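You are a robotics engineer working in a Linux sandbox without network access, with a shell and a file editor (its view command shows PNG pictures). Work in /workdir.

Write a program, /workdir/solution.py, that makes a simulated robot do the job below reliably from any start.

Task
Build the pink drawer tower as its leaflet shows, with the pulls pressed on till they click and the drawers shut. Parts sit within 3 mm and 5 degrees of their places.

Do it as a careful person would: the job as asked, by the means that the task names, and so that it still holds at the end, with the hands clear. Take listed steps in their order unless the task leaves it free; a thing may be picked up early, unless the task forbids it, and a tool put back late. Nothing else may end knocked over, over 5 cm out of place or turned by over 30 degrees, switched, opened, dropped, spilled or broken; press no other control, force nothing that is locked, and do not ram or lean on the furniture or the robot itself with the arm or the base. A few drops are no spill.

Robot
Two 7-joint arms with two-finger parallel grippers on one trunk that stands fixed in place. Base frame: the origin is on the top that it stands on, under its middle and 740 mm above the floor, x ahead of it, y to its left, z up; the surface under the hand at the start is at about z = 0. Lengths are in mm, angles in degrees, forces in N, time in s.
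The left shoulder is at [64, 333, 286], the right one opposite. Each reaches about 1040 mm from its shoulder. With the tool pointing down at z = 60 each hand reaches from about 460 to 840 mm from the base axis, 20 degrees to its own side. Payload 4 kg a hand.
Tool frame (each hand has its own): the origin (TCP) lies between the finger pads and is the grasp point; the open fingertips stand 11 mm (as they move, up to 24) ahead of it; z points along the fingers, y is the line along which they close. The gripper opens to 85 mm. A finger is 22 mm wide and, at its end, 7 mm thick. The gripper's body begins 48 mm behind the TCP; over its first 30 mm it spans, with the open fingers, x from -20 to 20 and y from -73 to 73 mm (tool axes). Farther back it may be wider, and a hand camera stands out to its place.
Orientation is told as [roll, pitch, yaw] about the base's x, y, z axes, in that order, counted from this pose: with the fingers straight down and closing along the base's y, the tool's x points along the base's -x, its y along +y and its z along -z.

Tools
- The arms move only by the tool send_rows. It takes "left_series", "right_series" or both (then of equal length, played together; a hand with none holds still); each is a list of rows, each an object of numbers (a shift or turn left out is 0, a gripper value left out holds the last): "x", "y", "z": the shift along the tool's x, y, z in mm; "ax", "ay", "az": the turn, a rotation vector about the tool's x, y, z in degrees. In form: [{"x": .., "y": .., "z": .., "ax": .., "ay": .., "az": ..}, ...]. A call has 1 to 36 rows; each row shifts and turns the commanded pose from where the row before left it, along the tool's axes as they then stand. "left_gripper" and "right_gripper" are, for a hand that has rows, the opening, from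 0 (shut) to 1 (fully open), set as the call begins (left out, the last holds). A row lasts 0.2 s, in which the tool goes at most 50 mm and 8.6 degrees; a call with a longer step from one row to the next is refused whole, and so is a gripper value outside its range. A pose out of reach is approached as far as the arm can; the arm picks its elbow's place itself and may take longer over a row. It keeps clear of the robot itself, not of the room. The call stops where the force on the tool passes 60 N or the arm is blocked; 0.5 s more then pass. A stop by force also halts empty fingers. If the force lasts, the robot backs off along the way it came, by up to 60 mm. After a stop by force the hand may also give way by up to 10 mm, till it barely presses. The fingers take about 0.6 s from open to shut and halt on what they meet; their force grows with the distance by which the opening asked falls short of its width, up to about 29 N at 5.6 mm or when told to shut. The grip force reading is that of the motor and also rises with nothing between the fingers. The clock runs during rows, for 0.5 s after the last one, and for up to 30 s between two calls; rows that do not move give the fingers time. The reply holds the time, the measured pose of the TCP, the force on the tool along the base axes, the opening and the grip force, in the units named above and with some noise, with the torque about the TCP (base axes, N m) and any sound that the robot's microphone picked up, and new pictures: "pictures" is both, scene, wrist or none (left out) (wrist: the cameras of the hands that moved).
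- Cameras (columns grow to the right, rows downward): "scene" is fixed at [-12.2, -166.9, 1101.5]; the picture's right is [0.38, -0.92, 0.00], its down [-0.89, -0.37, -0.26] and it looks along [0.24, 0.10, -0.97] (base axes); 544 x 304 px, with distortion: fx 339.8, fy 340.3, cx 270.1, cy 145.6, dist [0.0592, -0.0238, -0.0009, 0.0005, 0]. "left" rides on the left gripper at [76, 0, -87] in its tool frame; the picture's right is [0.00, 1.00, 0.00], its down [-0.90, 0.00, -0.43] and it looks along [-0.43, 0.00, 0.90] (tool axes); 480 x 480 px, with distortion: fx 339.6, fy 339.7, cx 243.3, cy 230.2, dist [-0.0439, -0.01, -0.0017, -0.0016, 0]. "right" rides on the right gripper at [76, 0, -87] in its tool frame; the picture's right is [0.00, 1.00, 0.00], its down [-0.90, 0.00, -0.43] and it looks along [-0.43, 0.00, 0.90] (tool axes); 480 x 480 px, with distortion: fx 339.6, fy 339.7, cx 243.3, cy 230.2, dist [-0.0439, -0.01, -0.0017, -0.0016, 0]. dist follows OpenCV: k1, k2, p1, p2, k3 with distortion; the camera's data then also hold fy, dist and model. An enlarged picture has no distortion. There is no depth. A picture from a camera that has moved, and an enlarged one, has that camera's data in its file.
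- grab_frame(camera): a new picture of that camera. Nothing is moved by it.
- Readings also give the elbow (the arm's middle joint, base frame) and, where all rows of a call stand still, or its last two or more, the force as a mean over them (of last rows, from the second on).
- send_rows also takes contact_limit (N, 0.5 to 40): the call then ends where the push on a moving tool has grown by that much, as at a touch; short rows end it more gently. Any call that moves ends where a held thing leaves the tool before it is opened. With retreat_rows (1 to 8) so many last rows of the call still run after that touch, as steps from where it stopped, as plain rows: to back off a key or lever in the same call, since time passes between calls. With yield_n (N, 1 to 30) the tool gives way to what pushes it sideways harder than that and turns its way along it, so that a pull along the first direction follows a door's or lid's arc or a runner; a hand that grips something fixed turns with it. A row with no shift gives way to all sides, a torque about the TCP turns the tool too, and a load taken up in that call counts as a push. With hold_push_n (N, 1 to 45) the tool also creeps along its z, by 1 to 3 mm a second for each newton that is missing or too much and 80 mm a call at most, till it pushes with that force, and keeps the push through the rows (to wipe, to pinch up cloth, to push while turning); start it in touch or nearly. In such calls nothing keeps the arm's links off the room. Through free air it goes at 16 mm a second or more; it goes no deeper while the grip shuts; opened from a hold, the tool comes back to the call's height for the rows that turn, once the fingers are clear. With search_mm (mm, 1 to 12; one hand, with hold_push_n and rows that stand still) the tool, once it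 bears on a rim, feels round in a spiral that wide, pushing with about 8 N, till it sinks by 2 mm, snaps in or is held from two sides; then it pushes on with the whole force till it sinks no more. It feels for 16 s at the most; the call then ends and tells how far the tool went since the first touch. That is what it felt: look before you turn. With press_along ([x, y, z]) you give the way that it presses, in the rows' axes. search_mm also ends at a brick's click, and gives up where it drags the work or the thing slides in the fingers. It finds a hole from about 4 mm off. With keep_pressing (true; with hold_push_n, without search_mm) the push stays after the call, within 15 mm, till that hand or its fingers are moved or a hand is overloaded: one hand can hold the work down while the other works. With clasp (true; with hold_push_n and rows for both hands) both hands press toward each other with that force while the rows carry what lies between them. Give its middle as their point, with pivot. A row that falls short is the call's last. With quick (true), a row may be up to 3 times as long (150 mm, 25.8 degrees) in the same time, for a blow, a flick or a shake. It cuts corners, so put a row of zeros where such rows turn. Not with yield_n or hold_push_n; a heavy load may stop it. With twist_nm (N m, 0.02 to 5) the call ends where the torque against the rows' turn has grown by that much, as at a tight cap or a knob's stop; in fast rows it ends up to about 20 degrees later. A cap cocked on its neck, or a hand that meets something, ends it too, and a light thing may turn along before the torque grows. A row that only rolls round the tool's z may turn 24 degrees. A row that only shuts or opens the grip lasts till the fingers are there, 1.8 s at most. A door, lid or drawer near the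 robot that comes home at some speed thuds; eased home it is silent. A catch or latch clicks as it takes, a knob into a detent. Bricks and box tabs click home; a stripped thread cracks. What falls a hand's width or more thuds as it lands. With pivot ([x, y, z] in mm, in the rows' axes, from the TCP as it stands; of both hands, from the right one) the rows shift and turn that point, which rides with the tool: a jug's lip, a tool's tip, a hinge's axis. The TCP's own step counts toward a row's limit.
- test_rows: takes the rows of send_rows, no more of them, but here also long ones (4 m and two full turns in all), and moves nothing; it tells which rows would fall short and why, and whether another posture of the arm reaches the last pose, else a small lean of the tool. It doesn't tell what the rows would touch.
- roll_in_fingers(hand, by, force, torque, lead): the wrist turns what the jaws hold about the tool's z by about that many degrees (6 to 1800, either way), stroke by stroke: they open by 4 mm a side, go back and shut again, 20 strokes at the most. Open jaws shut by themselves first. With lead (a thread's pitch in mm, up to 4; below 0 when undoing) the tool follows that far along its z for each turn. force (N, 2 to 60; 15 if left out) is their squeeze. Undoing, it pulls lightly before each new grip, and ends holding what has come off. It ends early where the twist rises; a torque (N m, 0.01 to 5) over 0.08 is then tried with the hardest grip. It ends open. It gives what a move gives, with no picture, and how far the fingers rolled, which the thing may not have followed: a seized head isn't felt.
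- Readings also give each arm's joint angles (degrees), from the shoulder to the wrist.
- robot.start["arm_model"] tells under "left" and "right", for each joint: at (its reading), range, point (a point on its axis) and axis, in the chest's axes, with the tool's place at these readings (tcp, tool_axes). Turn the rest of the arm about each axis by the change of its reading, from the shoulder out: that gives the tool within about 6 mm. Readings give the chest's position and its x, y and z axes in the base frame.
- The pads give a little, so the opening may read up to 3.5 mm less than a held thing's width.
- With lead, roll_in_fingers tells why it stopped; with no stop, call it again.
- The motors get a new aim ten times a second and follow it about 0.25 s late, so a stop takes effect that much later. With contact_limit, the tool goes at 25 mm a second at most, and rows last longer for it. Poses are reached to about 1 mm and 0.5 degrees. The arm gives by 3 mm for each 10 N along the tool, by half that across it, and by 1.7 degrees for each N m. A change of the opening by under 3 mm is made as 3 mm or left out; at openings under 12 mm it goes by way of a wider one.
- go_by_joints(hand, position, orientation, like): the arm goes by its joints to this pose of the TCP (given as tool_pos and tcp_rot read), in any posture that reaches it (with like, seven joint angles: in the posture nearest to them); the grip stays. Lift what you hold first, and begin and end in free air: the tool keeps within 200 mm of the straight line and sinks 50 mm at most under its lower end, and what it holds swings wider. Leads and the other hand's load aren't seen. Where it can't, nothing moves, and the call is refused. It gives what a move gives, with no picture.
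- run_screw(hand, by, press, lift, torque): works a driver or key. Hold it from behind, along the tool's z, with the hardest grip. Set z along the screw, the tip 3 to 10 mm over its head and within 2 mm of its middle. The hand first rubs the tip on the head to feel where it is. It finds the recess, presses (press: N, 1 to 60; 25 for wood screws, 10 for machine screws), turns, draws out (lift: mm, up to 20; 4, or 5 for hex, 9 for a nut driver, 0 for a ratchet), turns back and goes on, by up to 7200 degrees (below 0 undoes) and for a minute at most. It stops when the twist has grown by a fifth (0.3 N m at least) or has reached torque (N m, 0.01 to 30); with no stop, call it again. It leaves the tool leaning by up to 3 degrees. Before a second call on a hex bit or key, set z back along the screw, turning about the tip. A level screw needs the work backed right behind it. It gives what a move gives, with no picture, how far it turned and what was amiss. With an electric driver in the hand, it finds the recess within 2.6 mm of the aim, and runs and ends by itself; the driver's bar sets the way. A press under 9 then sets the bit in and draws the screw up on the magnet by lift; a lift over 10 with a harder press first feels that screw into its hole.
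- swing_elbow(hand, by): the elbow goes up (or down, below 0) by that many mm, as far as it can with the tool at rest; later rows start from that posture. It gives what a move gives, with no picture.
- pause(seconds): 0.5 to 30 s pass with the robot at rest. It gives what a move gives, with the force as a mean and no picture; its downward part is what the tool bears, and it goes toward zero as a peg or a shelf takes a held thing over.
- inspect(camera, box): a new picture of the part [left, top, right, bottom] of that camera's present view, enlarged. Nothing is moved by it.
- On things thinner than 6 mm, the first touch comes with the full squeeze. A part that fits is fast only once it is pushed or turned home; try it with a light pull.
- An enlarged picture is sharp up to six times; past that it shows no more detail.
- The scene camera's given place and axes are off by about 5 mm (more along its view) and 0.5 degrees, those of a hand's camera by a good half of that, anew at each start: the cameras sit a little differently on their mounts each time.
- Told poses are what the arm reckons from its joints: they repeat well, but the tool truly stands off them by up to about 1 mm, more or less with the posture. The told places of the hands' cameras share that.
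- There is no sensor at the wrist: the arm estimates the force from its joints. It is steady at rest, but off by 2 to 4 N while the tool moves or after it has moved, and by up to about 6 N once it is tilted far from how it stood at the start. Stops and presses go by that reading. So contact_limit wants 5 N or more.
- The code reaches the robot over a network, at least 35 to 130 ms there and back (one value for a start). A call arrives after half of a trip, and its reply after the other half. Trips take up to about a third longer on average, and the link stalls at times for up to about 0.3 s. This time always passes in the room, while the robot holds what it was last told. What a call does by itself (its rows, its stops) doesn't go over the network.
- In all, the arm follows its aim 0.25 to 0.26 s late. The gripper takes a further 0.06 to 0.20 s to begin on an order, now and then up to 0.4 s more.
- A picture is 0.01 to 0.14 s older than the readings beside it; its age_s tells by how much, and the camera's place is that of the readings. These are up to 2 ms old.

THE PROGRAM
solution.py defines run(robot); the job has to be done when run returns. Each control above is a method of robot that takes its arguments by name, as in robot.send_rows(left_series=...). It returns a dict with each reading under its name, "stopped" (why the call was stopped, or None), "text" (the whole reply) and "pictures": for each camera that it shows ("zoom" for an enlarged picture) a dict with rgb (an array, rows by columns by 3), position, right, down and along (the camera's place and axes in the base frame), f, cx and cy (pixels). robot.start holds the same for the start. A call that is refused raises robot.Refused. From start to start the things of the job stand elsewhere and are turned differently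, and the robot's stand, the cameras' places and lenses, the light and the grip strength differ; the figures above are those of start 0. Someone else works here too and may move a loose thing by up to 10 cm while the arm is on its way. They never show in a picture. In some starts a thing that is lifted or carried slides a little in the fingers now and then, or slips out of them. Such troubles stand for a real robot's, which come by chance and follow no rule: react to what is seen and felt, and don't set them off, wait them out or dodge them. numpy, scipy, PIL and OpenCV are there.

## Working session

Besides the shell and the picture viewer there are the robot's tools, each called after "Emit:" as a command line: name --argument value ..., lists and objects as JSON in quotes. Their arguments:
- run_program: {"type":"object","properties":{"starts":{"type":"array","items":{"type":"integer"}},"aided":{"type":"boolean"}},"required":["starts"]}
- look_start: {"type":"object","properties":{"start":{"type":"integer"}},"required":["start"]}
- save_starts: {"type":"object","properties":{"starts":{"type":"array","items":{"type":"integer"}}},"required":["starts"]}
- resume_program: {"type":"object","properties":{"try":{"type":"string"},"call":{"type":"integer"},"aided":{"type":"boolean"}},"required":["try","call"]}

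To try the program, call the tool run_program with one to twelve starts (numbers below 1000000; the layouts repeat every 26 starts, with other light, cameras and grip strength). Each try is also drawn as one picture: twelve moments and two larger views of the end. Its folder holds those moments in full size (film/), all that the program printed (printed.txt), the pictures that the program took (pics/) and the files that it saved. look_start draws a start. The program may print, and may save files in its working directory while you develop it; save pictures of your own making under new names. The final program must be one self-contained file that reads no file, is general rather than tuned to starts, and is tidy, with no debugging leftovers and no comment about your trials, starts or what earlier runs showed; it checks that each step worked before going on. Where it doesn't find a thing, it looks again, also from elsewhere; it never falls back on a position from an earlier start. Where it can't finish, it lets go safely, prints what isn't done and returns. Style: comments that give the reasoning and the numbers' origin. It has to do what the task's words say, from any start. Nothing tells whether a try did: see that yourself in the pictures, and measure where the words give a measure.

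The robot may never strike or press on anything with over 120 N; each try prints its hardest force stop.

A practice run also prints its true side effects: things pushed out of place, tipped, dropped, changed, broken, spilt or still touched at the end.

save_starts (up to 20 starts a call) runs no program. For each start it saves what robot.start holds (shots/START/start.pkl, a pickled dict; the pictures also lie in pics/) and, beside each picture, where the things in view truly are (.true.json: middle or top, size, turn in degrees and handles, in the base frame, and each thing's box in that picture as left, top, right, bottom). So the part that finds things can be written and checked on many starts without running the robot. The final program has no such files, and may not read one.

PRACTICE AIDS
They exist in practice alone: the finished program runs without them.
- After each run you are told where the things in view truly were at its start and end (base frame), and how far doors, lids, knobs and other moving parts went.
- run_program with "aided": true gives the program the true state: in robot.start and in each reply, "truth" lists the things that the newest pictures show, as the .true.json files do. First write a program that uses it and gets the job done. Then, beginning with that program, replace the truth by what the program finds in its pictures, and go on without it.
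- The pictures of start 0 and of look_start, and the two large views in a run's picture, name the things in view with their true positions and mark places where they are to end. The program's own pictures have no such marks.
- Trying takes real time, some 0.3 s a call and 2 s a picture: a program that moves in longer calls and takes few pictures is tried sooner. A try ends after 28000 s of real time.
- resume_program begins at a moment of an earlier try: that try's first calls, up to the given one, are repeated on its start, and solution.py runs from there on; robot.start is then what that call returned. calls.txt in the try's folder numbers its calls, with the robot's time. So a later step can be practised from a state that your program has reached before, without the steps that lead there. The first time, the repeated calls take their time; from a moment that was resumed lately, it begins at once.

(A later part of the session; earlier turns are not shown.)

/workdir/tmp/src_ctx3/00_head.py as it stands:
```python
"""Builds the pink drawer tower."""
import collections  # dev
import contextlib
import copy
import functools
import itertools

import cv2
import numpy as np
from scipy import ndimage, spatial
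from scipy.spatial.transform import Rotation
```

```bash
cd /workdir && cat src/80_job.py src/90_dev.py
```

```text
# ------------------------------------------------------------------ the job

# The leaflet's steps after the base.
STEPS = ['wall', 'wall', 'drawer', 'pull', 'divider', 'shelf'] * 2 + ['wall', 'wall', 'drawer', 'pull', 'divider', 'top', 'cup']


class Job:
    TRIES = 14

    def __init__(self, robot):
        self.rig = Rig(robot)
        self.world = World(self.rig)
        self.pilot = Pilot(self.world)
        self.scout = Scout(self.pilot)
        self.watch = Watch(self.scout)
        self.hands = Hands(self.watch)
        self.tried = [[] for _ in STEPS]  # the plans for each step, one entry for each go

    def seats(self, step):
        """The seat of a step's part, once for each way round in which it fits."""
        tower, kind = self.world.tower, STEPS[step]
        floor = 9 + 42 * (step // 6)  # the base is 9 mm thick, a wall 34 mm high and a shelf 8 mm thick
        host = [p for p in tower if p.kind == 'drawer'][-1] if kind in ('pull', 'divider') else tower[0]
        place, entry, turns = dict(
            wall=(shift(PEG_X * (2 * (step % 2) - 1), 0, floor), 7, (0, 180)),
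            drawer=(shift(0, -1, floor), 34, [0]),
            pull=(shift(0, -60, 14), 8.5, [0]),
            divider=(shift(0, 0, 4), 26, (0, 180)),
            shelf=(shift(0, 0, floor + 34), 15, [0]),
            top=(shift(0, 0, floor + 34), 15, [0]),
            cup=(shift(0, 22, floor - 3), 11, range(0, 360, 60)))[kind]
        return [Seat(place @ turn(Z, yaw), host, entry, step) for yaw in turns]

    @staticmethod
    def stops(spot, rests):
        return [Seat(flat(*spot, 0, yaw) @ rest) for rest in rests for yaw in range(0, 360, 60)]

    def ways(self, part, seats, shunned):
        """Plans for a part, or None, by ever more roundabout ways: straight to its seat, by way of a stop,
        with a poor grip and a stop at which it is set upright, or just into the open as it lies."""
        world, kind = self.world, part.kind
        yield plan_move(world, part, grips_of(kind), seats, (), shunned)
        spots = list(itertools.islice(world.free_spots(part), 3))
        for spot in spots[:2]:
            yield plan_move(world, part, grips_of(kind), seats, self.stops(spot, STOPS[kind]), shunned)
        rests = STOPS[kind] + [lying(kind, turn(*way)) for way in HALFWAYS.get(kind, [])] + [as_it_lies(part)] * part.lies(ALL_RESTS)
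        for spot in spots:
            yield plan_move(world, part, grips_of(kind, makeshift=True), seats, self.stops(spot, rests), shunned)
        grips = Grips.of(rough_grips(part)) if kind == 'pull' else grips_of(kind, makeshift=True)
        for spot in spots:
            yield plan_move(world, part, grips, self.stops(spot, [as_it_lies(part)]), (), shunned)

    def choose(self, kind, seats, shunned):
        """A plan for one of the loose parts of a kind. One that has fallen may lie in the way, or against the tower, so it goes first;
        those before the tower's front go next, to make room there."""
        base = self.world.tower[0]
        parts = sorted((p for p in self.world.loose if p.kind == kind), key=lambda p: norm(p.middle - apply(base.pose, [0, -70, 0])))
        urgent = [p for p in parts if not p.lies(RESTS) or np.all(abs(apply(inv(base.pose) @ p.pose, p.shape.hull)[:, :2]) < (56, 80), axis=1).any()]
        for group in (urgent, parts):
            best, ways = None, [self.ways(part, seats, shunned) for part in group]
            for effort in range(9):
                for plan in filter(None, (next(way, None) for way in ways)):
                    best = plan if best is None or plan.cost < best.cost else best
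                    if best.cost < 2:
                        return best
                if best and (best.cost < 5 or effort):
                    return best
        raise Setback(f'no {kind} can be brought to its place')

    def recover(self):
        """Gets the hands into free air, finds again what is lost and looks the tower over."""
        world = self.world
        for arm in self.rig.arms:
            arm.aim = arm.pose
            if world.terrain(arm.aim[:3, 3], 360, 2.0).headroom(arm.aim, arm.points, 6)[0] < arm.air:
                arm.line(self.pilot.above(arm, arm.aim, 10), 8)
        near = [arm for arm in self.rig.arms if norm((arm.aim - world.tower[0].pose)[:2, 3]) < 130]
        if world.tower[0].lost:
            self.watch.refind_tower()
        for part in world.parts:
            if part.lost and not any(self.watch.refind(part) for _ in range(2)):
                raise Impasse(f'a {part.kind} is nowhere to be seen')
        if near:
            self.watch.audit(near[0])

    def persist(self, action, *arguments):
        """Does something over again till it works."""
        for tries in range(self.TRIES):
            try:
                if tries:
                    self.recover()
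                return action(*arguments)
            except Setback as setback:
                log('SETBACK', setback)  # dev
                reason = setback
        raise Impasse(reason)

    def lay_aside(self, arm):
        """Lays the held part down in a way in which it rests, or else as it is turned now."""
        world, part, grip = self.world, arm.held, inv(arm.grasp)
        part.pose = arm.pose @ arm.grasp
        spots = list(itertools.islice(world.free_spots(part), 4))
        for rests in (STOPS[part.kind], [as_it_lies(part)]):
            stops = [stop for spot in spots for stop in self.stops(spot, rests)]
            tools = np.array([stop.goal @ grip for stop in stops]).reshape(-1, 4, 4)
            costs = reach_cost(world, arm, tools) + (lean_of(tools) / 35) ** 2
            for k in np.argsort(costs)[:12]:
                terrain = world.terrain(tools[k, :3, 3], 330, 1.0)
                if costs[k] < 5 and terrain.headroom(tools[k], WRIST_POINTS, 8) > 6 and terrain.headroom(tools[k], finger_points(arm.width), 4) > -4:
                    with contextlib.suppress(NoWay):
                        return self.hands.lay(arm, stops[k])
        raise Setback(f'there is no room to lay the {part.kind} down')

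    def open_steps(self):
        return sorted(set(range(len(STEPS))) - {part.seat.step for part in self.world.tower[1:]})

    def install(self):
        """Builds in the part of the first step that is open. A part that is still in the hand gets up to three goes at its seat."""
        hands, step = self.hands, self.open_steps()[0]
        tried, seats = self.tried[step], self.seats(step)
        plan = tried[-1] if tried else None
        if plan and plan.seat.host and plan.arm.held is plan.part and sum(p is plan for p in tried) < 3:
            tried.append(plan)
        else:
            plan = None
            for arm in self.rig.arms:
                if arm.held:
                    self.lay_aside(arm)
        while not (plan and plan.seat.host):
            if len(tried) > 2 * self.TRIES or any(p.lost for p in self.world.parts):
                raise Setback(f'the {STEPS[step]} does not stay as it is laid down')
            plan = self.choose(STEPS[step], seats, tried)
            log('PLAN', plan.part.kind, np.round(plan.part.middle), plan.arm.name, 'width', plan.width, 'cost', round(plan.cost, 2), 'leans',  # dev
                round(lean_of(plan.part.pose @ plan.grip)), round(lean_of(plan.seat.goal @ plan.grip)), '' if plan.seat.host else f'STOP at {np.round(six_of(plan.seat.goal))}')  # dev
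            tried.append(plan)
            hands.take(plan)
            mishap(self, plan)  # dev
            if plan.seat.host is None:
                hands.lay(plan.arm, plan.seat)
        hands.put(plan.arm, plan.seat, PECKS[:4 * sum(p is plan for p in tried) - 3])
        if plan.part.kind == 'pull' and 'snap' not in self.rig.heard:
            hands.press(plan.part, plan.seat)
        self.watch.check(plan.arm, plan.part, plan.seat)
        self.world.tower[1:] = sorted(self.world.tower[1:] + [plan.part], key=lambda part: part.seat.step)
        if plan.part.kind == 'divider':  # the last look at this storey from above
            self.watch.audit(plan.arm)

    def shut(self, level, look):
        """Sees to it that a drawer is in as far as it goes."""
        drawer, pull = ([p for p in self.world.tower if p.kind == kind][level] for kind in ('drawer', 'pull'))
        for _ in range(4):
            if look:
                self.watch.face(drawer)
            out = -1 - apply(inv(self.world.tower[0].pose), drawer.pose[:3, 3])[1]
            log('    drawer', level, 'is out by', round(out, 2))  # dev
            if out < (2.3 if look else 1.5):  # from the front the measure is a millimetre less sure than from above
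                return
            self.hands.push_in(pull, out + 0.7)
            look = True
        raise Setback('a drawer does not shut')

    def build(self):
        world = self.world
        if not world.tower:  # dev
            self.scout.survey()
            world.tower = [p for p in world.parts if p.kind == 'base']
            for part in world.parts:
                if part.kind in ('base', 'pull'):
                    self.watch.study(part)
        while self.open_steps():
            checkpoint(self)  # dev
            step = self.open_steps()[0]
            if STEPS[step] in ('shelf', 'top'):
                self.persist(self.shut, step // 6, False)
            self.persist(self.install)
        checkpoint(self)  # dev
        for level in range(3):
            self.persist(self.shut, level, True)


import time, pickle, traceback
_T0, _LOG, _N = time.time(), [], [0, 0, 0.0]
np.set_printoptions(suppress=True, linewidth=200)

def log(*a):
    if not _LOG: _LOG.append(open('log.txt', 'w'))
    print(f'[{time.time() - _T0:4.0f} {_N[2]:5.0f}]', *a, file=_LOG[0], flush=True)

def log_call(rig, name, arguments):
    _N[0] += 1; r = rig.reply; _N[2] = r.get('t', 0)
    if len(_N) == 3: _N.append(_N[2])
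    if _N[2] - _N[3] > LIMIT: log('NOTE time limit'); raise SystemExit
    hand = arguments.get('hand') or ('left' if 'left_series' in arguments else 'right')
    opts = {k: (round(v, 2) if isinstance(v, float) else v) for k, v in arguments.items() if not k.endswith('series') and k not in ('hand', 'like', 'position', 'orientation')}
    extra = {k: v for k, v in r.items() if k not in ('text', 'pictures', 'stopped', 't') and not k.startswith(('left', 'right', 'chest', 'hardest', 'stops so'))}
    log('   .', name[:5], hand[0], len(arguments.get(hand + '_series', [])), opts or '', r[hand + '_tool_pos'], r[hand + '_tcp_rot'], 'lag', np.round((rig.arms[hand == 'right'].pose - rig.arms[hand == 'right'].aim)[:3, 3], 1), 'F', r[hand + '_force'], 'w', r[hand + '_gripper_width'],
        'q', np.round(r[hand + '_joint angles']).astype(int).tolist(), extra or '', ('STOP ' + r['stopped']) if r['stopped'] else '')
    known = ('t:', 'left_', 'right_', 'chest ')
    for line in r['text'].splitlines():
        if line.strip() and not any(k in line for k in ('joints allow', 'so far', 'row 1')) and not line.startswith(known) and line != r['stopped']: log('   TEXT', line[:300])

def log_world(world):
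    for p in world.parts: log('  part', p.kind, np.round(p.pose[:3, 3], 1), round(yaw_of(p.pose), 1), round(tilt_of(p.pose), 1), round(float(getattr(p, 'match', 0)), 2))
    h = world.terrain((400, 0), 700, 2.0).heights
    v = np.interp(h, [0, 12, 50, 100, 300, 2000], [0, 50, 110, 160, 225, 255]).astype(np.uint8)
    cv2.imwrite('terrain.png', cv2.applyColorMap(np.ascontiguousarray(v.T[::-1, ::-1]), cv2.COLORMAP_TURBO)[140:590])

def log_fit(name, *fits):
    _N[1] += 1
    ims = {}
    for fit in fits:
        for o, targets, w in fit.pairs:
            p = o.picture
            im = ims.setdefault(id(p), cv2.resize(p.rgb[:, :, ::-1], None, fx=1.5, fy=1.5, interpolation=cv2.INTER_CUBIC))
            trust = w / o.firmness
            for uv, t in zip(o.uv, trust):
                cv2.circle(im, tuple(np.round(((uv + .5) * 1.5 - .5) * 8).astype(int)), 7, (0, 255, 0) if t > 0.3 else (255, 80, 0), -1, cv2.LINE_AA, 3)
    for k, im in enumerate(ims.values()): cv2.imwrite(f'f{_N[1]:03d}_{name}{k}.jpg', im, [cv2.IMWRITE_JPEG_QUALITY, 88])
    members, prior, pictures, spread, others, axes, spans = fits[0].args
    kinds = {id(s): k for k, s in SHAPES.items()}
    pics = [(p.told, p.f, p.mount, p.blinds, p.arm.name) for p in pictures]
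    pickle.dump((_N[1], name, [(kinds[id(s)], T) for s, T in members], prior, pics, spread, list(others), axes, spans, fits[0].pose), open('fits.pkl', 'ab'))
    log(f'  fit f{_N[1]:03d} {name}', *[f'match {f.match:.2f} seen {f.seen:.0f} doubt {np.round(f.doubt, 2)}' for f in fits])

class Counted:
    """Counts the robot's calls, as calls.txt does."""
    def __init__(self, robot, start, n): self._r, self.start, self.n, self.Refused = robot, start, n, robot.Refused
    def __getattr__(self, name):
        def f(**k):
            self.n += 1
            return getattr(self._r, name)(**k)
        return f

def checkpoint(job):
    w, rig = job.world, job.rig
    state = dict(parts=[(p.kind, p.pose) for p in w.parts], seats=[p.seat and (p.seat.place, w.parts.index(p.seat.host), p.seat.entry, p.seat.step) for p in w.parts], tower=[w.parts.index(p) for p in w.tower], heights=w.relief.heights,
                 arms=[(a.mount, a.aim, a in job.pilot.parked) for a in rig.arms], n=rig.robot.n)
    pickle.dump(state, open(f'ck{len(w.tower):02d}.pkl', 'wb'))
    log(f'=== checkpoint {len(w.tower)} at call {rig.robot.n}')
    if len(w.tower) >= STOP_AT: raise SystemExit

def restore_seats(job, state):
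    w = job.world
    if 'seats' in state:
        for p, s in zip(w.parts, state['seats']): p.seat = s and Seat(s[0], w.parts[s[1]], *s[2:])
    else:
        tower = w.tower
        for step, p in enumerate(tower[1:]):
            w.tower = tower[:step + 1]
            p.seat = min(job.seats(step), key=lambda s: norm(s.miss(p.pose)[3:]))
        w.tower = tower

def mishap(job, plan):
    """Drops parts on purpose: DROPS maps a step to how far along the way to its seat."""
    step = job.open_steps()[0]
    if step in DROPS and plan.seat.host:
        share, arm = DROPS.pop(step), plan.arm
        goal = job.pilot.above(arm, plan.seat.goal @ plan.grip, 60)
        path = job.pilot.route(arm, goal, job.world.terrain())
        job.pilot.make_way(arm, path); job.pilot.parked.discard(arm)
        k = max(1, int(len(path) * share))
        job.pilot.follow(arm, path[:k])
        part, arm.held = arm.held, None
        log('    NOTE drop', part.kind, np.round(six_of(arm.pose @ arm.grasp)))
        arm.send(path[k:k + 4] or [arm.aim] * 3, opening_for(arm.width))
        part.pose, part.lost = arm.pose @ arm.grasp, True
        raise Setback('dropped on purpose')

def run(robot):
    if STATE:
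        import base64, zlib
        start, state = pickle.loads(zlib.decompress(base64.b64decode(STATE)))
        start = {**start, **{k: v for k, v in robot.start.items() if k != 'pictures'}}
        job = Job(Counted(robot, start, state['n'])); w = job.world
        w.parts = [Part(*p) for p in state['parts']]; w.tower = [w.parts[k] for k in state['tower']]; w.relief.heights = state['heights']
        restore_seats(job, state)
        for a, (mount, aim, parked) in zip(job.rig.arms, state['arms']):
            a.mount, a.aim, a.told_camera = mount, aim, start['told'][a.name]
            if parked: job.pilot.parked.add(a)
    else:
        start = robot.start
        job = Job(Counted(robot, start, 0))
    small = {**start, 'pictures': {k: {**v, 'rgb': 0 * np.asarray(v['rgb'])} for k, v in start['pictures'].items()}, 'told': {a.name: a.told_camera for a in job.rig.arms}}
    import zlib
    open('start.z', 'wb').write(zlib.compress(pickle.dumps(small)))
    try:
        job.build()
    except SystemExit:
        pass
    except Exception:
        log(traceback.format_exc()); print(traceback.format_exc()[-500:])
```

```bash
cd /workdir && cat src/00_head.py src/10_frames.py src/20_shapes.py
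```

```text
"""Builds the pink drawer tower."""
import collections  # dev
import contextlib
import copy
import dataclasses
import functools
import itertools

import cv2
import numpy as np
from scipy import ndimage, spatial
from scipy.spatial.transform import Rotation


# ------------------------------------------------------------------ frames
# Poses are 4 x 4 matrices in the base frame; lengths in mm, angles in degrees.

X, Y, Z = np.eye(3)
DOWN = np.diag([-1.0, 1.0, -1.0, 1.0])  # the tool at roll = pitch = yaw = 0


def shift(x=0.0, y=0.0, z=0.0):
    T = np.eye(4)
    T[:3, 3] = x, y, z
    return T


def turn(axis, degrees=1.0):
    T = np.eye(4)
    T[:3, :3] = Rotation.from_rotvec(np.asarray(axis, float) * degrees, degrees=True).as_matrix()
    return T


def flat(x, y, z=0.0, yaw=0.0):
    """The pose of something that stands level."""
    return shift(x, y, z) @ turn(Z, yaw)


def inv(T):
    out = np.eye(4)
    out[:3, :3] = T[:3, :3].T
    out[:3, 3] = -T[:3, :3].T @ T[:3, 3]
    return out


def apply(T, points):
    return np.asarray(points, float) @ T[:3, :3].T + T[:3, 3]


def rotvec(T):
    return Rotation.from_matrix(T[:3, :3]).as_rotvec(degrees=True)


def nudge(six):
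    """A small motion from a shift and a rotation vector."""
    return shift(*six[:3]) @ turn(six[3:])


def six_of(T):
    return np.r_[T[:3, 3], rotvec(T)]


def tidy(T):
    """The same pose without the rounding errors of a long product."""
    return nudge(six_of(T))


def yaw_of(T):
    return np.degrees(np.arctan2(T[1, 0] - T[0, 1], T[0, 0] + T[1, 1]))


def tilt_of(T):
    return np.degrees(np.arccos(np.clip(T[2, 2], -1, 1)))


def wrap(degrees, period=360.0):
    return (degrees + period / 2) % period - period / 2


def norm(v):
    return np.sqrt(dot(v, v))


def unit(v):
    v = np.asarray(v, float)
    return v / np.maximum(norm(v), 1e-9)[..., None]


def dot(a, b):
    return np.einsum('...k,...k->...', a, b)


def skin(boxes, spacing):
    """Points on the faces of boxes."""
    out = []
    for low, high in boxes:
        ticks = [np.linspace(a, b, int(np.ceil((b - a) / spacing)) + 1) for a, b in zip(low, high)]
        grid = np.stack(np.meshgrid(*ticks), -1).reshape(-1, 3)
        out.append(grid[((grid == low) | (grid == high)).any(1)])
    return np.vstack(out)


def box_distance(points, boxes):
    """From each point to the nearest of the boxes; below zero inside."""
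    out = abs(points[:, None] - boxes.mean(1)) - (boxes[:, 1] - boxes[:, 0]) / 2
    return (norm(np.maximum(out, 0)) + np.minimum(out.max(-1), 0)).min(1)


def corners(boxes):
    """The eight corners of each box."""
    return np.where(np.array(list(itertools.product((0, 1), repeat=3)), bool), boxes[:, 1:], boxes[:, :1])

# ------------------------------------------------------------------ the kit
# Each part has its origin under its middle, x across the tower and y towards its back.
# The sizes were measured on enlarged pictures of the parts.

PEG_X, PEG_Y = 45.0, 50.0
D = dict(base_t=9.0, plate_r=4.0, peg_r=3.0, base_peg=7.0, stop_w=35.8, stop_y=53.0, shelf_t=8.0, win_x=24.5, win_y0=-36.5, win_y1=32.5,
         hole_r=3.3, wall_h=34.0, tray_x=32.7, tray_y0=-44.0, tray_y1=-12.0, well_y=22.0, well_r=22.1, top_floor=5.0,
         dr_x=38.0, dr_y=54.0, dr_r=3.6, dr_t=2.8, lug_x=9.0, lug_y=-65.0, lug_z0=0.0, lug_z1=14.0, lug_hole=-60.0, lug_r=2.6,
         bevel=0.5, dr_bevel=0.85, wall_bevel=0.5,
         pull_x=13.0, pull_back=5.5, pull_front=-15.5, pull_h=10.5, pull_r=8.1, stem_r=2.5, stem=8.5, pull_bevel=0.75,
         cup_r=21.0, cup_h=48.0, cup_t=2.5)


def circle(x, y, r, n=24):
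    a = np.arange(n) * 2 * np.pi / n
    return np.c_[x + r * np.cos(a), y + r * np.sin(a)]


def oblong(x0, x1, y0, y1, radii=(0, 0, 0, 0)):
    """Counter-clockwise outline from the corner (x1, y1) on, each corner with its own radius."""
    out = []
    for k, ((sx, sy), r) in enumerate(zip(((1, 1), (-1, 1), (-1, -1), (1, -1)), np.broadcast_to(radii, 4))):
        a = np.radians(90 * k + np.linspace(0, 90, 7 if r else 1))
        out.append(np.c_[(x1 if sx > 0 else x0) - sx * r + r * np.cos(a), (y1 if sy > 0 else y0) - sy * r + r * np.sin(a)])
    return np.vstack(out)


class Shape:
    """A part as points on its edges, which are looked for in pictures, and as boxes,
    which hide edges and which the gripper has to clear."""

    def __init__(self, colour, spacing=2.5):
        self.colour, self.spacing = colour, spacing
        self.boxes, self.core = np.zeros((0, 2, 3)), None  # the core is the middle of its main body
        self.edges = np.zeros((0, 15))  # point, tangent, the two faces' normals, bevel, smooth, length

    def bounds(self):
        return np.array([self.boxes[:, 0].min(0), self.boxes[:, 1].max(0)])

    def hull(self):
        """The outermost points in 150 directions; their mean is the point that shows in the middle of every outline."""
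        directions = unit(np.random.default_rng(0).normal(size=(75, 3)))
        return self.edges[(self.edges[:, :3] @ np.r_[directions, -directions].T).argmax(0), :3]

    @property
    def middle(self):
        return self.bounds.mean(0)

    @property
    def radius(self):
        return norm(self.bounds[1] - self.bounds[0]) / 2

    def box(self, x0, x1, y0, y1, z0, z1):
        self.boxes = np.r_[self.boxes, [np.sort([[x0, y0, z0], [x1, y1, z1]], axis=0)]]

    def edge(self, a, b, n1, n2, bevel=0.0, smooth=False):
        a, b = np.asarray(a, float), np.asarray(b, float)
        n = max(1, int(round(norm(b - a) / self.spacing)))
        points = a + (np.arange(n)[:, None] + 0.5) / n * (b - a)
        rest = np.r_[unit(b - a), unit(n1), unit(n2), bevel, smooth, norm(b - a) / n]
        self.edges = np.r_[self.edges, np.c_[points, np.tile(rest, (n, 1))]]

    @staticmethod
    def _sides(outline, hollow):
        ends = np.roll(outline, -1, axis=0)
        normals = unit(np.c_[ends[:, 1] - outline[:, 1], outline[:, 0] - ends[:, 0], np.zeros(len(ends))])
        return ends, -normals if hollow else normals

    def rim(self, outline, z, bevel=0.0, hollow=False, slopes=(90, 0)):
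        """A level edge between two faces whose normals rise by `slopes` degrees."""
        ends, normals = self._sides(outline, hollow)
        for a, b, n in zip(outline, ends, normals):
            n1, n2 = (n * np.cos(s) + Z * np.sin(s) for s in np.radians(slopes))
            self.edge((*a, z), (*b, z), n1, n2, bevel)

    def flanks(self, outline, z0, z1, bevel=0.0):
        """Upright edges; those of a round flank show only as its outline."""
        _, normals = self._sides(outline, False)
        for a, n1, n2 in zip(outline, np.roll(normals, 1, axis=0), normals):
            smooth = n1 @ n2 > 0.7
            self.edge((*a, z0), (*a, z1), n1, n2, 0.0 if smooth else bevel, smooth)

    def prism(self, outline, z0, z1, bevel=0.0, foot=True):
        if not len(self.edges):
            self.core = np.r_[(outline.min(0) + outline.max(0)) / 2, (z0 + z1) / 2]
        self.rim(outline, z1, bevel)
        self.flanks(outline, z0, z1, bevel)
        if foot:
            self.rim(outline, z0, bevel, slopes=(-90, 0))

    def slab(self, x0, x1, y0, y1, z0, z1, r):
        """Boxes that fill an oblong with round corners."""
        self.box(x0 + r, x1 - r, y0, y1, z0, z1)
        self.box(x0, x1, y0 + r, y1 - r, z0, z1)

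    def peg(self, x, y, z0, z1):
        r = D['peg_r']
        self.rim(circle(x, y, r - 1, 10), z1, slopes=(90, 45))
        self.rim(circle(x, y, r, 12), z1 - 1.5, slopes=(45, 0))
        self.flanks(circle(x, y, r, 24), z0, z1 - 1.5)
        self.box(x - 0.8 * r, x + 0.8 * r, y - 0.8 * r, y + 0.8 * r, z0, z1 - 0.5)

    def hole(self, x, y, z, r):
        self.rim(circle(x, y, r, 14), z - 1, hollow=True, slopes=(45, 0))
        self.rim(circle(x, y, r + 1, 14), z, hollow=True, slopes=(90, 45))

    def stop(self, z):
        w, y = D['stop_w'], D['stop_y']
        self.prism(oblong(-w, w, y, 56), z, z + 9, 0.3, foot=False)
        self.box(-w, w, y, 56, z, z + 9)


CORNERS = [(sx * PEG_X, sy * PEG_Y) for sx in (-1, 1) for sy in (-1, 1)]


def make_base():
    s, t = Shape('pink'), D['base_t']
    s.prism(oblong(-51, 51, -56, 56, D['plate_r']), 0, t, D['bevel'])
    s.slab(-51, 51, -56, 56, 0, t, 3)
    s.stop(t)
    for x, y in CORNERS:
        s.peg(x, y, t, t + D['base_peg'])
    return s


def make_shelf():
    s, t, wx, y0, y1 = Shape('pink'), D['shelf_t'], D['win_x'], D['win_y0'], D['win_y1']
    s.prism(oblong(-51, 51, -56, 56, D['plate_r']), 0, t, D['bevel'])
    s.rim(oblong(-wx, wx, y0, y1), t, hollow=True)
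    s.rim(oblong(-wx, wx, y0, y1), 0, hollow=True, slopes=(-90, 0))
    for k in (-1, 1):
        s.box(k * wx, k * 51, -53, 53, 0, t)
    s.box(-48, 48, -56, y0, 0, t)
    s.box(-48, 48, y1, 56, 0, t)
    s.stop(t)
    for x, y in CORNERS:
        s.hole(x, y, t, D['hole_r'])
    return s


def make_top():
    s = Shape('pink')
    tx, y0, y1 = D['tray_x'], D['tray_y0'], D['tray_y1']
    s.prism(oblong(-51, 51, -56, 56, D['plate_r']), 0, 16, D['bevel'])
    s.rim(oblong(-tx, tx, y0, y1), 16, hollow=True)
    s.rim(circle(0, D['well_y'], D['well_r'], 48), 16, hollow=True)
    s.slab(-51, 51, -56, 56, 0, D['top_floor'], 3)
    s.box(-48, 48, -56, y0, 0, 16)
    s.box(-48, 48, y1, D['well_y'] - D['well_r'], 0, 16)
    s.box(-48, 48, D['well_y'] + D['well_r'], 56, 0, 16)
    for k in (-1, 1):
        s.box(k * tx, k * 51, -53, 53, 0, 16)
        s.box(k * D['well_r'], k * tx, y1, 53, 0, 16)
    for x, y in CORNERS:
        s.hole(x, y, 16, D['hole_r'])
    return s


def make_wall():
    s, h = Shape('pink'), D['wall_h']
    s.prism(oblong(-6, 6, -56, 56), 0, h, D['wall_bevel'])
    s.box(-6, 6, -56, 56, 0, h)
    for k in (-1, 1):
        s.peg(0, k * PEG_Y, h, 49)
        s.edge((-6, k * 44, h), (6, k * 44, h), Z, Z + 0.1 * Y)
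    return s


def make_drawer():
    s = Shape('white')
    x, y, t = D['dr_x'], D['dr_y'], D['dr_t']
    s.prism(oblong(-x, x, -y, y, D['dr_r']), 0, 30, D['dr_bevel'])
    s.rim(oblong(t - x, x - t, t - y, y - t, D['dr_r'] - t), 30, 0.3, hollow=True)
    s.slab(-x, x, -y, y, 0, 4, 2)
    for k in (-1, 1):
        s.box(k * x, k * (x - t), 2 - y, y - 2, 0, 30)
        s.box(2 - x, x - 2, k * y, k * (y - t), 0, 30)
    s.prism(oblong(-D['lug_x'], D['lug_x'], D['lug_y'], 1 - y), D['lug_z0'], D['lug_z1'], 0.5)
    s.box(-D['lug_x'], D['lug_x'], D['lug_y'], -y, D['lug_z0'], D['lug_z1'])
    s.hole(0, D['lug_hole'], D['lug_z1'], D['lug_r'])
    return s


def make_divider():
    s = Shape('yellow')
    s.prism(oblong(-34.5, 34.5, -1.3, 1.3), 0.7, 25, 0.2)
    s.box(-34.5, 34.5, -1.3, 1.3, 0, 25)
    return s


def make_pull():
    """The origin is where the stem leaves the underside."""
    s, x, r = Shape('teal', 1.0), D['pull_x'], D['pull_r']
    s.prism(oblong(-x, x, D['pull_front'], D['pull_back'], (0, 0, r, r)), 0, D['pull_h'], D['pull_bevel'])
    s.box(-x, x, D['pull_front'] + r / 2, D['pull_back'], 0, D['pull_h'])
    s.box(r / 2 - x, x - r / 2, D['pull_front'] + 0.6, D['pull_back'], 0, D['pull_h'])
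    s.flanks(circle(0, 0, D['stem_r']), 0.7 - D['stem'], 0)
    s.rim(circle(0, 0, D['stem_r'], 12), 0.5 - D['stem'], 0.5, slopes=(-90, 0))
    s.box(-1.7, 1.7, -1.7, 1.7, -D['stem'], 0)
    return s


def make_cup():
    s, r, h = Shape('teal'), D['cup_r'], D['cup_h']
    s.prism(circle(0, 0, r, 48), 0, h, 0.5)
    s.rim(circle(0, 0, r - D['cup_t'], 48), h, 0.5, hollow=True)
    for a in np.radians((20, 45, 70)):
        s.box(-r * np.cos(a), r * np.cos(a), -r * np.sin(a), r * np.sin(a), 0, h - 1)
    return s


def make_board():
    """The dividers' wooden board; the origin lies under the middle one of its three slots."""
    s = Shape('board')
    s.prism(oblong(-40, 100, -66, 66, 4), 0, 12, 0.5)
    s.box(-40, 100, -66, 66, 0, 12)
    return s


def make_rack():
    """The stretch of the wooden peg board on which one wall stands."""
    s = Shape('board')
    s.prism(oblong(-25, 25, -63, 63), 0, 8)
    s.box(-25, 25, -63, 63, 0, 8)
    for k in (-1, 1):
        s.peg(0, k * PEG_Y, 8, 15.5)
    return s


SHAPES = dict(board=make_board(), rack=make_rack(), base=make_base(), wall=make_wall(), drawer=make_drawer(), pull=make_pull(),
              divider=make_divider(), shelf=make_shelf(), top=make_top(), cup=make_cup())
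```

```bash
cd /workdir && cat src/40_robot.py src/70_hands.py
```

```text
# ------------------------------------------------------------------ the robot's own shape


def tool_at(heading, pitch):
    """The tool pointing down, its camera on the side away from `heading`; a pitch leans the camera towards the vertical."""
    return turn(Z, heading) @ turn(Y, pitch) @ DOWN


def tip_ahead(opening):
    """How far the fingertips stand ahead of the TCP (found by touching the table)."""
    return float(np.interp(opening, [0, 12, 25, 38, 51, 68, 85], [24.2, 24.5, 24.0, 23.0, 20.8, 16.9, 11.0]))


def finger_boxes(opening, steps=((37, 50, 16), (50, 65, 20), (65, 80, 20), (80, 110, 20)), palm=48):
    """Pads, finger backs, their linkage and the palm, in the tool frame. The linkage comes in `steps`:
    from and to how far behind the fingertips, and half its thickness. The palm begins `palm` mm behind the TCP."""
    tip, half = tip_ahead(opening), opening / 2
    knuckle, crank = half + 32, 63 + 0.14 * opening
    boxes = []
    for k in (-1, 1):
        boxes += [[[-11, k * half, tip - 38], [11, k * (half + 7.5), tip]],
                  [[-8, k * (half + 7.5), tip - 38], [8, k * (half + 14), tip - 6]]]
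        for z0, z1, wide in steps:
            outer = np.interp(z1, [45, 90], [knuckle, crank])
            inner = np.interp(z1, [42, 85], [half, min(half, 6)])
            boxes.append([[-wide, k * inner, tip - z1], [wide, k * outer, tip - z0]])
    boxes.append([[-20, -40, -78], [20, 40, -palm]])
    return np.sort(np.array(boxes, float), axis=1)


def finger_blinds(opening):
    """What of the gripper hides things from its own camera, which sees past the slim outer links and the palm's round shoulder."""
    return finger_boxes(opening, ((38, 43, 8), (43, 49, 13), (49, 56, 13), (56, 64, 13), (64, 74, 14), (74, 110, 16)), 57)


# The gripper's round body, the hand camera on its bracket, the wrist and the sensor housing on it.
WRIST_BOXES = np.array([[[-38, -27, -150], [38, 27, -78]], [[-27, -38, -150], [27, 38, -78]],
                        [[30, -17, -130], [98, 17, -78]], [[-46, -46, -350], [46, 46, -150]],
                        [[40, -48, -172], [80, 48, -130]]], float)

# The mast between the arms: its foot, its clamp and its pole, which leans backwards.
MAST_BOXES = np.array([[[-52, -52, 0], [52, 52, 70]], [[-125, -26, 70], [84, 26, 115]],
                       [[-90, -22, 115], [22, 22, 330]], [[-200, -22, 330], [-40, 22, 700]]], float)


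class Chain:
    """One arm's joints, to know beforehand what it reaches and where its links go."""

    def __init__(self, model, chest):
        self.at, self.range = np.array(model['at']), np.array(model['range'])
        self.points, self.axes = apply(chest, model['point']), unit(np.array(model['axis']) @ chest[:3, :3].T)
        home = shift(*model['tcp'])
        home[:3, :3] = np.array(model['tool_axes']).T
        self.home = tidy(chest @ home)
        self.handed = np.sign(self.axes[6] @ self.home[:3, 2])  # the arms' joints count opposite ways
        self.shoulder = np.r_[self.points[0, :2], self.points[1, 2]]

    def forward(self, q):
        """For rows of joint angles: the joints' points and axes, and the tool's pose."""
        R, t = np.tile(np.eye(3), (len(q), 1, 1)), np.zeros((len(q), 3))
        points, axes = [], []
        for point, axis, angle in zip(self.points, self.axes, (q - self.at).T):
            points.append(R @ point + t)
            axes.append(R @ axis)
            R = R @ Rotation.from_rotvec(angle[:, None] * axis, degrees=True).as_matrix()
            t = points[-1] - R @ point
        tool = np.tile(np.eye(4), (len(q), 1, 1))
        tool[:, :3, :3], tool[:, :3, 3] = R @ self.home[:3, :3], R @ self.home[:3, 3] + t
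        return np.stack(points, 1), np.stack(axes, 1), tool

    def solve(self, goals):
        """Joint angles with the elbow straight up (joint 3 at 0), and by how many degrees each stays clear of its ends."""
        goals = np.asarray(goals)
        wrist = goals[:, :3, 3] - 310 * goals[:, :3, 2] - self.shoulder
        q = np.tile([0.0, 30, 0, 90, 0, 60, 0], (len(goals), 1))
        q[:, 0] = np.degrees(np.arctan2(wrist[:, 1], wrist[:, 0])) * np.sign(self.axes[0, 2])
        free = [0, 1, 3, 4, 5]
        for _ in range(24):
            points, axes, tool = self.forward(q)
            ahead = tool[:, None, :3, 2]
            miss = np.c_[goals[:, :3, 3] - tool[:, :3, 3], 300 * (goals[:, :3, 2] - tool[:, :3, 2])]
            J = np.concatenate([np.cross(axes, tool[:, None, :3, 3] - points), 300 * np.cross(axes, ahead)], -1)[:, free]
            step = np.degrees(np.linalg.solve(J @ J.transpose(0, 2, 1) + 50 * np.eye(5), J @ miss[..., None])[..., 0])
            q[:, free] += step * np.minimum(1, 20 / np.maximum(abs(step).max(1, keepdims=True), 1e-9))
            if abs(step).max() < 0.05:
                break
        roll = np.arctan2(dot(np.cross(tool[:, :3, 0], goals[:, :3, 0]), axes[:, 6]), dot(tool[:, :3, 0], goals[:, :3, 0]))
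        q[:, 6] = np.degrees(roll)
        return q, np.where(norm(miss) < 3, self.slack(q), -norm(miss))

    def track(self, q, poses):
        """The joint angles at each of the poses, from each row of q on. Rows move the joints as little as can be,
        so the elbow drifts aside as the hand turns."""
        q, out = np.array(q, float, ndmin=2), []
        for pose in poses:
            for _ in range(2):
                points, axes, tool = self.forward(q)
                miss = np.c_[pose[:3, 3] - tool[:, :3, 3], Rotation.from_matrix(pose[:3, :3] @ tool[:, :3, :3].transpose(0, 2, 1)).as_rotvec()]
                J = np.concatenate([np.cross(axes, tool[:, None, :3, 3] - points), axes], -1).transpose(0, 2, 1)
                q = q + np.degrees(np.linalg.pinv(J) @ miss[..., None])[..., 0]
            out.append(q)
        return np.stack(out, 1)

    def postures(self, pose):
        """Joint angles for one pose with the elbow straight up, and ever farther to either side."""
        out = [self.solve([pose])[0][0]]
        for side in (-1, 1):
            q = out[0]
            for _ in range(3):
                points, axes, tool = (a[0] for a in self.forward(q[None]))
                J = np.c_[np.cross(axes, tool[:3, 3] - points), axes].T
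                idle = np.linalg.svd(J)[2][-1]
                q = self.track(q + 16 * side * idle * np.sign(idle[2]), [pose])[0, 0]
                out.append(q)
        return np.array(out)[[0, 1, 4, 2, 5, 3, 6]]

    def slack(self, q):
        """By how many degrees the joints stay clear of their ends."""
        slack = np.minimum(q - self.range[:, 0], self.range[:, 1] - q)
        slack[:, 3] = np.minimum(slack[:, 3], (q[:, 3] - 12) / 2)  # a stretched elbow has no reach to spare
        slack[:, 5] = np.minimum(slack[:, 5], q[:, 5] - 5)  # and a straight wrist can't turn every way
        return slack.min(1)

    def spine(self, q):
        """Points along the middle of the arm from its foot to its fingers; all of it lies within 55 mm of them."""
        points, _, tool = self.forward(np.atleast_2d(q))
        ends = [points[:, 0] * [1, 1, 0]] + [points[:, k] for k in (1, 3, 5, 6)] + [apply_each(tool, p) for p in ([50, 0, -120], [0, 0, -20])]
        return np.concatenate([a[:, None] + (b - a)[:, None] * np.linspace(0, 1, 8)[:, None] for a, b in zip(ends, ends[1:])], 1)

    def polar(self, pose):
        """Bearing from the shoulder, distance from it and height."""
        x, y = pose[:2, 3] - self.shoulder[:2]
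        return np.array([np.degrees(np.arctan2(y, x)), np.hypot(x, y), pose[2, 3]])

    def at_polar(self, pose, bearing, radius, z):
        pose = pose.copy()
        pose[:3, 3] = apply(flat(*self.shoulder[:2], z, bearing), [radius, 0, 0])
        return pose

    def swing(self, a, b, roll):
        """Poses from a to b round the shoulder; the hand turns the way that the last joint, now at `roll`, allows."""
        q = self.solve([a, b])[0]
        q[0, 6] = roll + wrap(q[0, 6] - roll)
        start, end = self.polar(a), self.polar(b)
        way = np.hypot(np.radians(end[0] - start[0]) * max(start[1], end[1]), norm(end[1:] - start[1:]))
        steps = int(max(way / 30, abs(q[1] - q[0]).max() / 8, (abs(q[1] - q[0]) @ [1, 0, 0, 0, 1, 0, 1] + norm(rotvec(inv(a) @ b))) / 16)) + 1
        shares = np.arange(1, steps) / steps
        tools = self.forward(q[0] + shares[:, None] * (q[1] - q[0]))[2] if steps > 1 else []
        return [self.at_polar(tool, *(start + s * (end - start))) for tool, s in zip(tools, shares)] + [b]


def apply_each(poses, point):
    return poses[:, :3, :3] @ np.asarray(point, float) + poses[:, :3, 3]


# ------------------------------------------------------------------ moving


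class Setback(Exception):
    """A step didn't work out, but may at another try."""


class NoWay(Setback):
    """An arm can't get somewhere; nothing has been touched."""


class Impasse(Exception):
    """The job can't be finished."""


def between(a, b, mm, degrees):
    """Poses on the straight way from a to b (b included), with steps no longer than given."""
    rv = rotvec(inv(a) @ b)
    n = int(max(1, np.ceil(norm(b[:3, 3] - a[:3, 3]) / mm), np.ceil(norm(rv) / degrees)))
    return [shift(*(b[:3, 3] - a[:3, 3]) * k / n) @ a @ turn(rv * k / n) for k in range(1, n + 1)]


class Arm:
    """One arm: its readings, and the pose last commanded, on which rows build."""

    def __init__(self, rig, name):
        self.rig, self.name = rig, name
        start = rig.robot.start
        chest = shift(*start['chest position'])
        chest[:3, :3] = np.array(start['chest axes']).T
        self.chain = Chain(start['arm_model'][name], chest)
        self.aim, self.mount = self.pose, np.eye(4)
        self.held, self.grasp, self.width = None, None, None  # the part in the hand, its pose there and its width
        self.sample = Picture(start['pictures'][name])
        self.told_camera = inv(self.pose) @ self.sample.told

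    def reading(self, key):
        return np.array(self.rig.reply[f'{self.name}_{key}'], float)

    @property
    def pose(self):
        T = shift(*self.reading('tool_pos'))
        T[:3, :3] = Rotation.from_euler('xyz', self.reading('tcp_rot'), degrees=True).as_matrix()
        return T @ DOWN

    @property
    def opening(self):
        return float(self.reading('gripper_width'))

    @property
    def joints(self):
        return self.reading('joint angles')

    @property
    def arrived(self):
        miss = six_of(inv(self.pose) @ self.aim)
        return norm(miss[:3]) < 5 and norm(miss[3:]) < 3

    @property
    def camera(self):
        """The camera's pose in the tool frame."""
        return self.told_camera @ self.mount

    @property
    def points(self):
        """Points on the hand and on what it holds, in the tool frame; an empty hand gets room to open and shut."""
        if self.held:
            return np.vstack([finger_points(self.width), WRIST_POINTS, apply(self.grasp, self.held.shape.edges[::2, :3])])
        return np.vstack([finger_points(14), finger_points(50), finger_points(85), WRIST_POINTS])

    @property
    def air(self):
        """How far to keep over things on the way; a load may have slid down in the fingers."""
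        return 28.0 if self.held else 15.0

    def blinds(self, pose, load=True):
        """What of the hand and its load may stand in a camera's view."""
        fingers = [(pose, finger_blinds(self.width if self.held else self.opening))]
        return fingers + [(pose @ self.grasp, self.held.shape.boxes)] if self.held and load else fingers

    def send(self, poses, opening=None, **options):
        """Plays the poses as rows. Returns why the arm stopped, or None."""
        if opening is not None:
            options[f'{self.name}_gripper'] = float(np.clip(opening / 85, 0, 1))
        poses = [p for a, b in zip([self.aim] + poses, poses) for p in between(a, b, 48, 8.4)]
        for first in range(0, len(poses), 36):
            rows = []
            for pose in poses[first:first + 36]:
                step = np.round(six_of(inv(self.aim) @ pose), 3)
                rows.append(dict(zip(('x', 'y', 'z', 'ax', 'ay', 'az'), map(float, step))))
                self.aim = tidy(self.aim @ nudge(step))
            stopped = self.rig.call('send_rows', **{f'{self.name}_series': rows}, **options)
            if stopped or 'hold_push_n' in options:
                self.aim = self.pose
            if stopped:
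                return stopped
        return None

    def line(self, goal, mm=25.0, **options):
        return self.send(between(self.aim, goal, mm, 7.0), **options)

    def slide(self, by, mm=25.0, **options):
        return self.line(shift(*by) @ self.aim, mm, **options)

    def settle(self, goal, mm=0.35, degrees=0.3):
        """The joints have play, so the aim is shifted till the reading meets the goal.
        Returns whether the hand is free; if it stays farther behind than the play allows, it rests on something."""
        limit = min((self.pose - self.aim)[2, 3] + 2.2, 4.0)
        for _ in range(4):
            miss = six_of(inv(self.pose) @ goal)
            if (self.pose - self.aim)[2, 3] > limit:
                return False
            if norm(miss[:3]) < mm and norm(miss[3:]) < degrees:
                break
            self.send([self.aim @ nudge(0.8 * miss)] * 2)
        return True

    def fingers(self, opening):
        """The fingers need 0.6 s and may start 0.6 s late; the call itself adds 0.5 s."""
        return self.send([self.aim] * 4, opening)

    def let_go(self):
        part, self.held = self.held, None
        part.pose = self.pose @ self.grasp
        return part

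    def snap(self, box=None):
        """A picture of the whole view, or an enlarged one of a box in it."""
        robot = self.rig.robot
        if box is None:
            data = robot.grab_frame(camera=self.name)['pictures'][self.name]
        else:
            data = robot.inspect(camera=self.name, box=[int(v) for v in box])['pictures']['zoom']
        picture = Picture(data, self.mount, self.blinds(self.pose) + [(np.eye(4), self.rig.trunk)])
        picture.arm = self
        return picture

    def foresee(self, pose):
        """What the camera would have in view with the tool at this pose."""
        picture = copy.copy(self.sample)
        picture.told, picture.mount = pose @ self.told_camera, self.mount
        picture.blinds = self.blinds(pose)
        return picture


class Rig:
    """The robot with its last readings."""

    def __init__(self, robot):
        self.robot, self.reply, self.heard = robot, robot.start, ''
        self.arms = [Arm(self, 'left'), Arm(self, 'right')]
        feet = [[[x - 50, y - 50, 0], [x + 50, y + 50, 350]] for x, y, _ in (arm.chain.shoulder for arm in self.arms)]
        self.trunk = np.r_[feet, MAST_BOXES]

    def call(self, name, **arguments):
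        self.reply = getattr(self.robot, name)(**arguments)
        self.heard += str(self.reply.get('heard') or '')
        log_call(self, name, arguments)  # dev
        for arm in self.arms:
            if arm.held and (arm.opening < 0.3 * arm.width or 'left the tool' in str(self.reply['stopped'])):
                arm.aim = arm.pose
                part = arm.let_go()
                part.lost = True
                raise Setback(f'the {part.kind} slipped out of the fingers')
        return self.reply['stopped']

    @property
    def free_arms(self):
        return [arm for arm in self.arms if not arm.held]

    def other(self, arm):
        return self.arms[arm is self.arms[0]]


# ------------------------------------------------------------------ taking and putting

TOUCH = 8.0  # N; the force reading wanders by up to 4 N while the arm moves

# Where else to try when a part lands beside its guides, whose chamfers take up about a millimetre.
PECKS = [(0, 0), (1.4, 0), (-1.4, 0), (0, 1.4), (0, -1.4), (1.7, 1.7), (-1.7, -1.7), (1.7, -1.7), (-1.7, 1.7)]


class Hands:
    """All that is done by touching."""

    def __init__(self, watch):
        self.watch, self.pilot, self.world, self.rig = watch, watch.pilot, watch.world, watch.world.rig

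    def take(self, plan):
        arm, part, planned = plan.arm, plan.part, plan.part.pose
        self.watch.examine(part, arm, planned @ plan.grip)
        change = six_of(inv(planned) @ part.pose)
        if norm(change[:3]) > 6 or norm(change[3:]) > 10:
            raise Setback(f'the {part.kind} lies otherwise than planned for')
        tool = part.pose @ plan.grip
        near = drawn_back(tool)
        above = self.pilot.above(arm, near, 0)
        self.pilot.go(arm, above, tool)
        arm.send([arm.aim] * 2, opening_for(plan.width))
        arm.settle(above, 0.6, 0.5)
        play = arm.aim @ inv(above)
        if arm.send([play @ near, play @ tool], contact_limit=TOUCH) and arm.pose[2, 3] > tool[2, 3] + 2:
            raise Setback(f'the fingers met something over the {part.kind}')
        if part.top - part.bottom < 6:  # so flat a thing is only caught with the fingertips on the table
            arm.slide(-5 * Z, 2, contact_limit=TOUCH - 2)
        else:
            arm.settle(tool, 0.7, 0.6)
        arm.fingers(0)
        # The opening reads up to 3.5 mm too little, and a pull that is taken askew may turn to a narrower side.
        least = 8 if part.kind == 'pull' else max(plan.width - 4, 0.4 * plan.width)
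        if not least < arm.opening < plan.width + (1 if plan.seat.host else 2.5):
            arm.fingers(opening_for(plan.width))
            raise Setback(f'the fingers missed the {part.kind} or have it askew')
        # The fingers have centred the part between them.
        off = apply(inv(arm.pose), tool[:3, 3])
        arm.held, arm.width, arm.grasp = part, plan.width, shift(y=-off[1]) @ inv(arm.pose) @ part.pose
        if arm.slide(16 * Z, 4) or arm.line(self.pilot.above(arm, arm.aim, 10)):
            raise Setback(f'the {part.kind} does not come free')

    def release(self, arm):
        arm.let_go()
        arm.fingers(opening_for(arm.width))
        near = drawn_back(arm.aim)
        arm.send([near, self.pilot.above(arm, near, 0)])

    def lower(self, arm, goal, hover, under=6.0):
        """Lowers the held part from `hover` mm over a pose till it touches."""
        if arm.settle(shift(z=hover) @ goal @ inv(arm.grasp)):
            arm.slide(-(hover + under) * Z, 3, contact_limit=TOUCH)
        log('    lowered', np.round(six_of(inv(goal) @ arm.pose @ arm.grasp), 2))  # dev

    def lay(self, arm, seat):
        """Lays the held part down on the table, and looks how it has come to rest."""
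        part, tool = arm.held, seat.goal @ inv(arm.grasp)
        self.pilot.go(arm, self.pilot.above(arm, tool, 20), tool)
        self.watch.in_hand(arm)
        arm.line(shift(z=10) @ seat.goal @ inv(arm.grasp), 12, contact_limit=TOUCH)
        self.lower(arm, seat.goal, 10, 10)
        self.release(arm)
        part.lost = not self.watch.study(part)

    def put(self, arm, seat, pecks):
        """Sets the held part into its seat in the tower."""
        kind, hover = arm.held.kind, seat.entry + 3
        self.watch.sight(arm, seat)
        # A drawer has to clear the stop behind it, and a pull the drawer's rim.
        out = shift(y=-dict(drawer=6.0, pull=2.5).get(kind, 0.0))
        goal, tool = seat.goal @ out if kind == 'drawer' else seat.goal, seat.goal @ out @ inv(arm.grasp)
        self.pilot.go(arm, self.pilot.above(arm, shift(z=hover) @ tool, 12), tool)
        if arm.line(shift(z=hover) @ tool, 6, contact_limit=TOUCH):
            raise Setback(f'something is in the way of the {kind}')
        self.rig.heard = ''
        for x, y in pecks:
            arm.line(shift(z=hover) @ goal @ shift(x, y) @ inv(arm.grasp))
            self.lower(arm, goal @ shift(x, y), hover)
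            # A part that lands on something with one corner turns in the pads at less force than the arm can feel.
            self.watch.in_hand(arm, 2.5)
            miss = six_of(inv(goal) @ arm.pose @ arm.grasp)
            if not -3.5 < miss[2] < hover - 1 or norm(miss[3:]) > 6:
                raise Setback(f'the {kind} has turned in the fingers, or does not rest where it should')
            if miss[2] < (6 if kind == 'pull' else 2.5) and norm(miss[3:]) < 3:  # a pull's stem is then in its hole
                break
            arm.slide((hover - miss[2]) * Z)
        else:
            raise Setback(f'the {kind} does not go in')
        if kind == 'drawer':
            arm.slide(0.7 * Z)
            arm.slide(seat.goal[:3, 3] - goal[:3, 3] + 0.5 * goal[:3, 1], 2, contact_limit=TOUCH)
        self.release(arm)

    def fingertip(self, tips, way):
        """Takes a hand with shut fingers to the best of the poses `tips`, from which it is to push by `way`."""
        tools = np.array(tips) @ shift(z=-tip_ahead(0))
        terrain = self.world.terrain(tools[0, :3, 3], 360, 1.0)
        fit = terrain.headroom(tools, finger_points(0), 1) > 1
        fit &= np.minimum(*(terrain.headroom(shift(*at) @ tools, WRIST_POINTS, 8) for at in (0 * way, way))) > 6
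        choices = [(cost + norm(rotvec(inv(arm.aim) @ tool)) / 400 + (arm in self.pilot.parked), arm, tool)
                   for arm in self.rig.arms for cost, tool in zip(reach_cost(self.world, arm, tools)[fit], tools[fit]) if cost < np.inf]
        if not choices:
            raise Setback('no finger can get there')
        return min(choices, key=lambda choice: choice[0])[1:]

    def press(self, pull, seat):
        """Presses a pull home with the flat ends of the shut fingers. In a pinch it would tip the drawer forward,
        for its lug stands out over the edge; under a flat end it can't tip without rising."""
        spot = seat.goal @ shift(0, -8, pull.shape.bounds[1, 2] + 10)
        arm, tool = self.fingertip([spot @ tool_at(yaw, 0) for yaw in (90, -90)], -10 * Z)
        self.pilot.go(arm, self.pilot.above(arm, tool), tool)
        arm.fingers(0)
        arm.line(tool, 12)
        arm.settle(tool)
        arm.slide(-13 * Z, 3, contact_limit=TOUCH)
        while 'snap' not in self.rig.heard and arm.reading('force')[2] < 30 and arm.aim[2, 3] > tool[2, 3] - 25:
            if arm.slide(-2 * Z):
                break
        log('    pressed', np.round((arm.pose - tool)[:3, 3], 1), self.rig.heard)  # dev
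        arm.line(self.pilot.above(arm, tool))

    def push_in(self, pull, by):
        """Pushes a drawer in by its pull's nose, with the edge of the shut fingers' end."""
        nose = pull.pose @ shift(0, pull.shape.bounds[0, 1] - 6, 5)
        tips = [nose @ shift(y=-7.5 * abs(np.sin(np.radians(yaw)))) @ tool_at(90 + yaw, -lean) @ shift(11) @ turn(Z, side)
                for lean in (12, 22, 35, 50) for yaw in (0, -35, 35) for side in (0, 180)]
        way = (6 + by) * nose[:3, 1]
        arm, tool = self.fingertip(tips, way)
        self.pilot.go(arm, self.pilot.above(arm, tool), tool)
        arm.fingers(0)
        if not arm.line(tool, 12, contact_limit=TOUCH):
            arm.settle(tool)
            arm.slide(way, 2, contact_limit=TOUCH)
            arm.line(tool, 6)
        arm.line(self.pilot.above(arm, tool))
```

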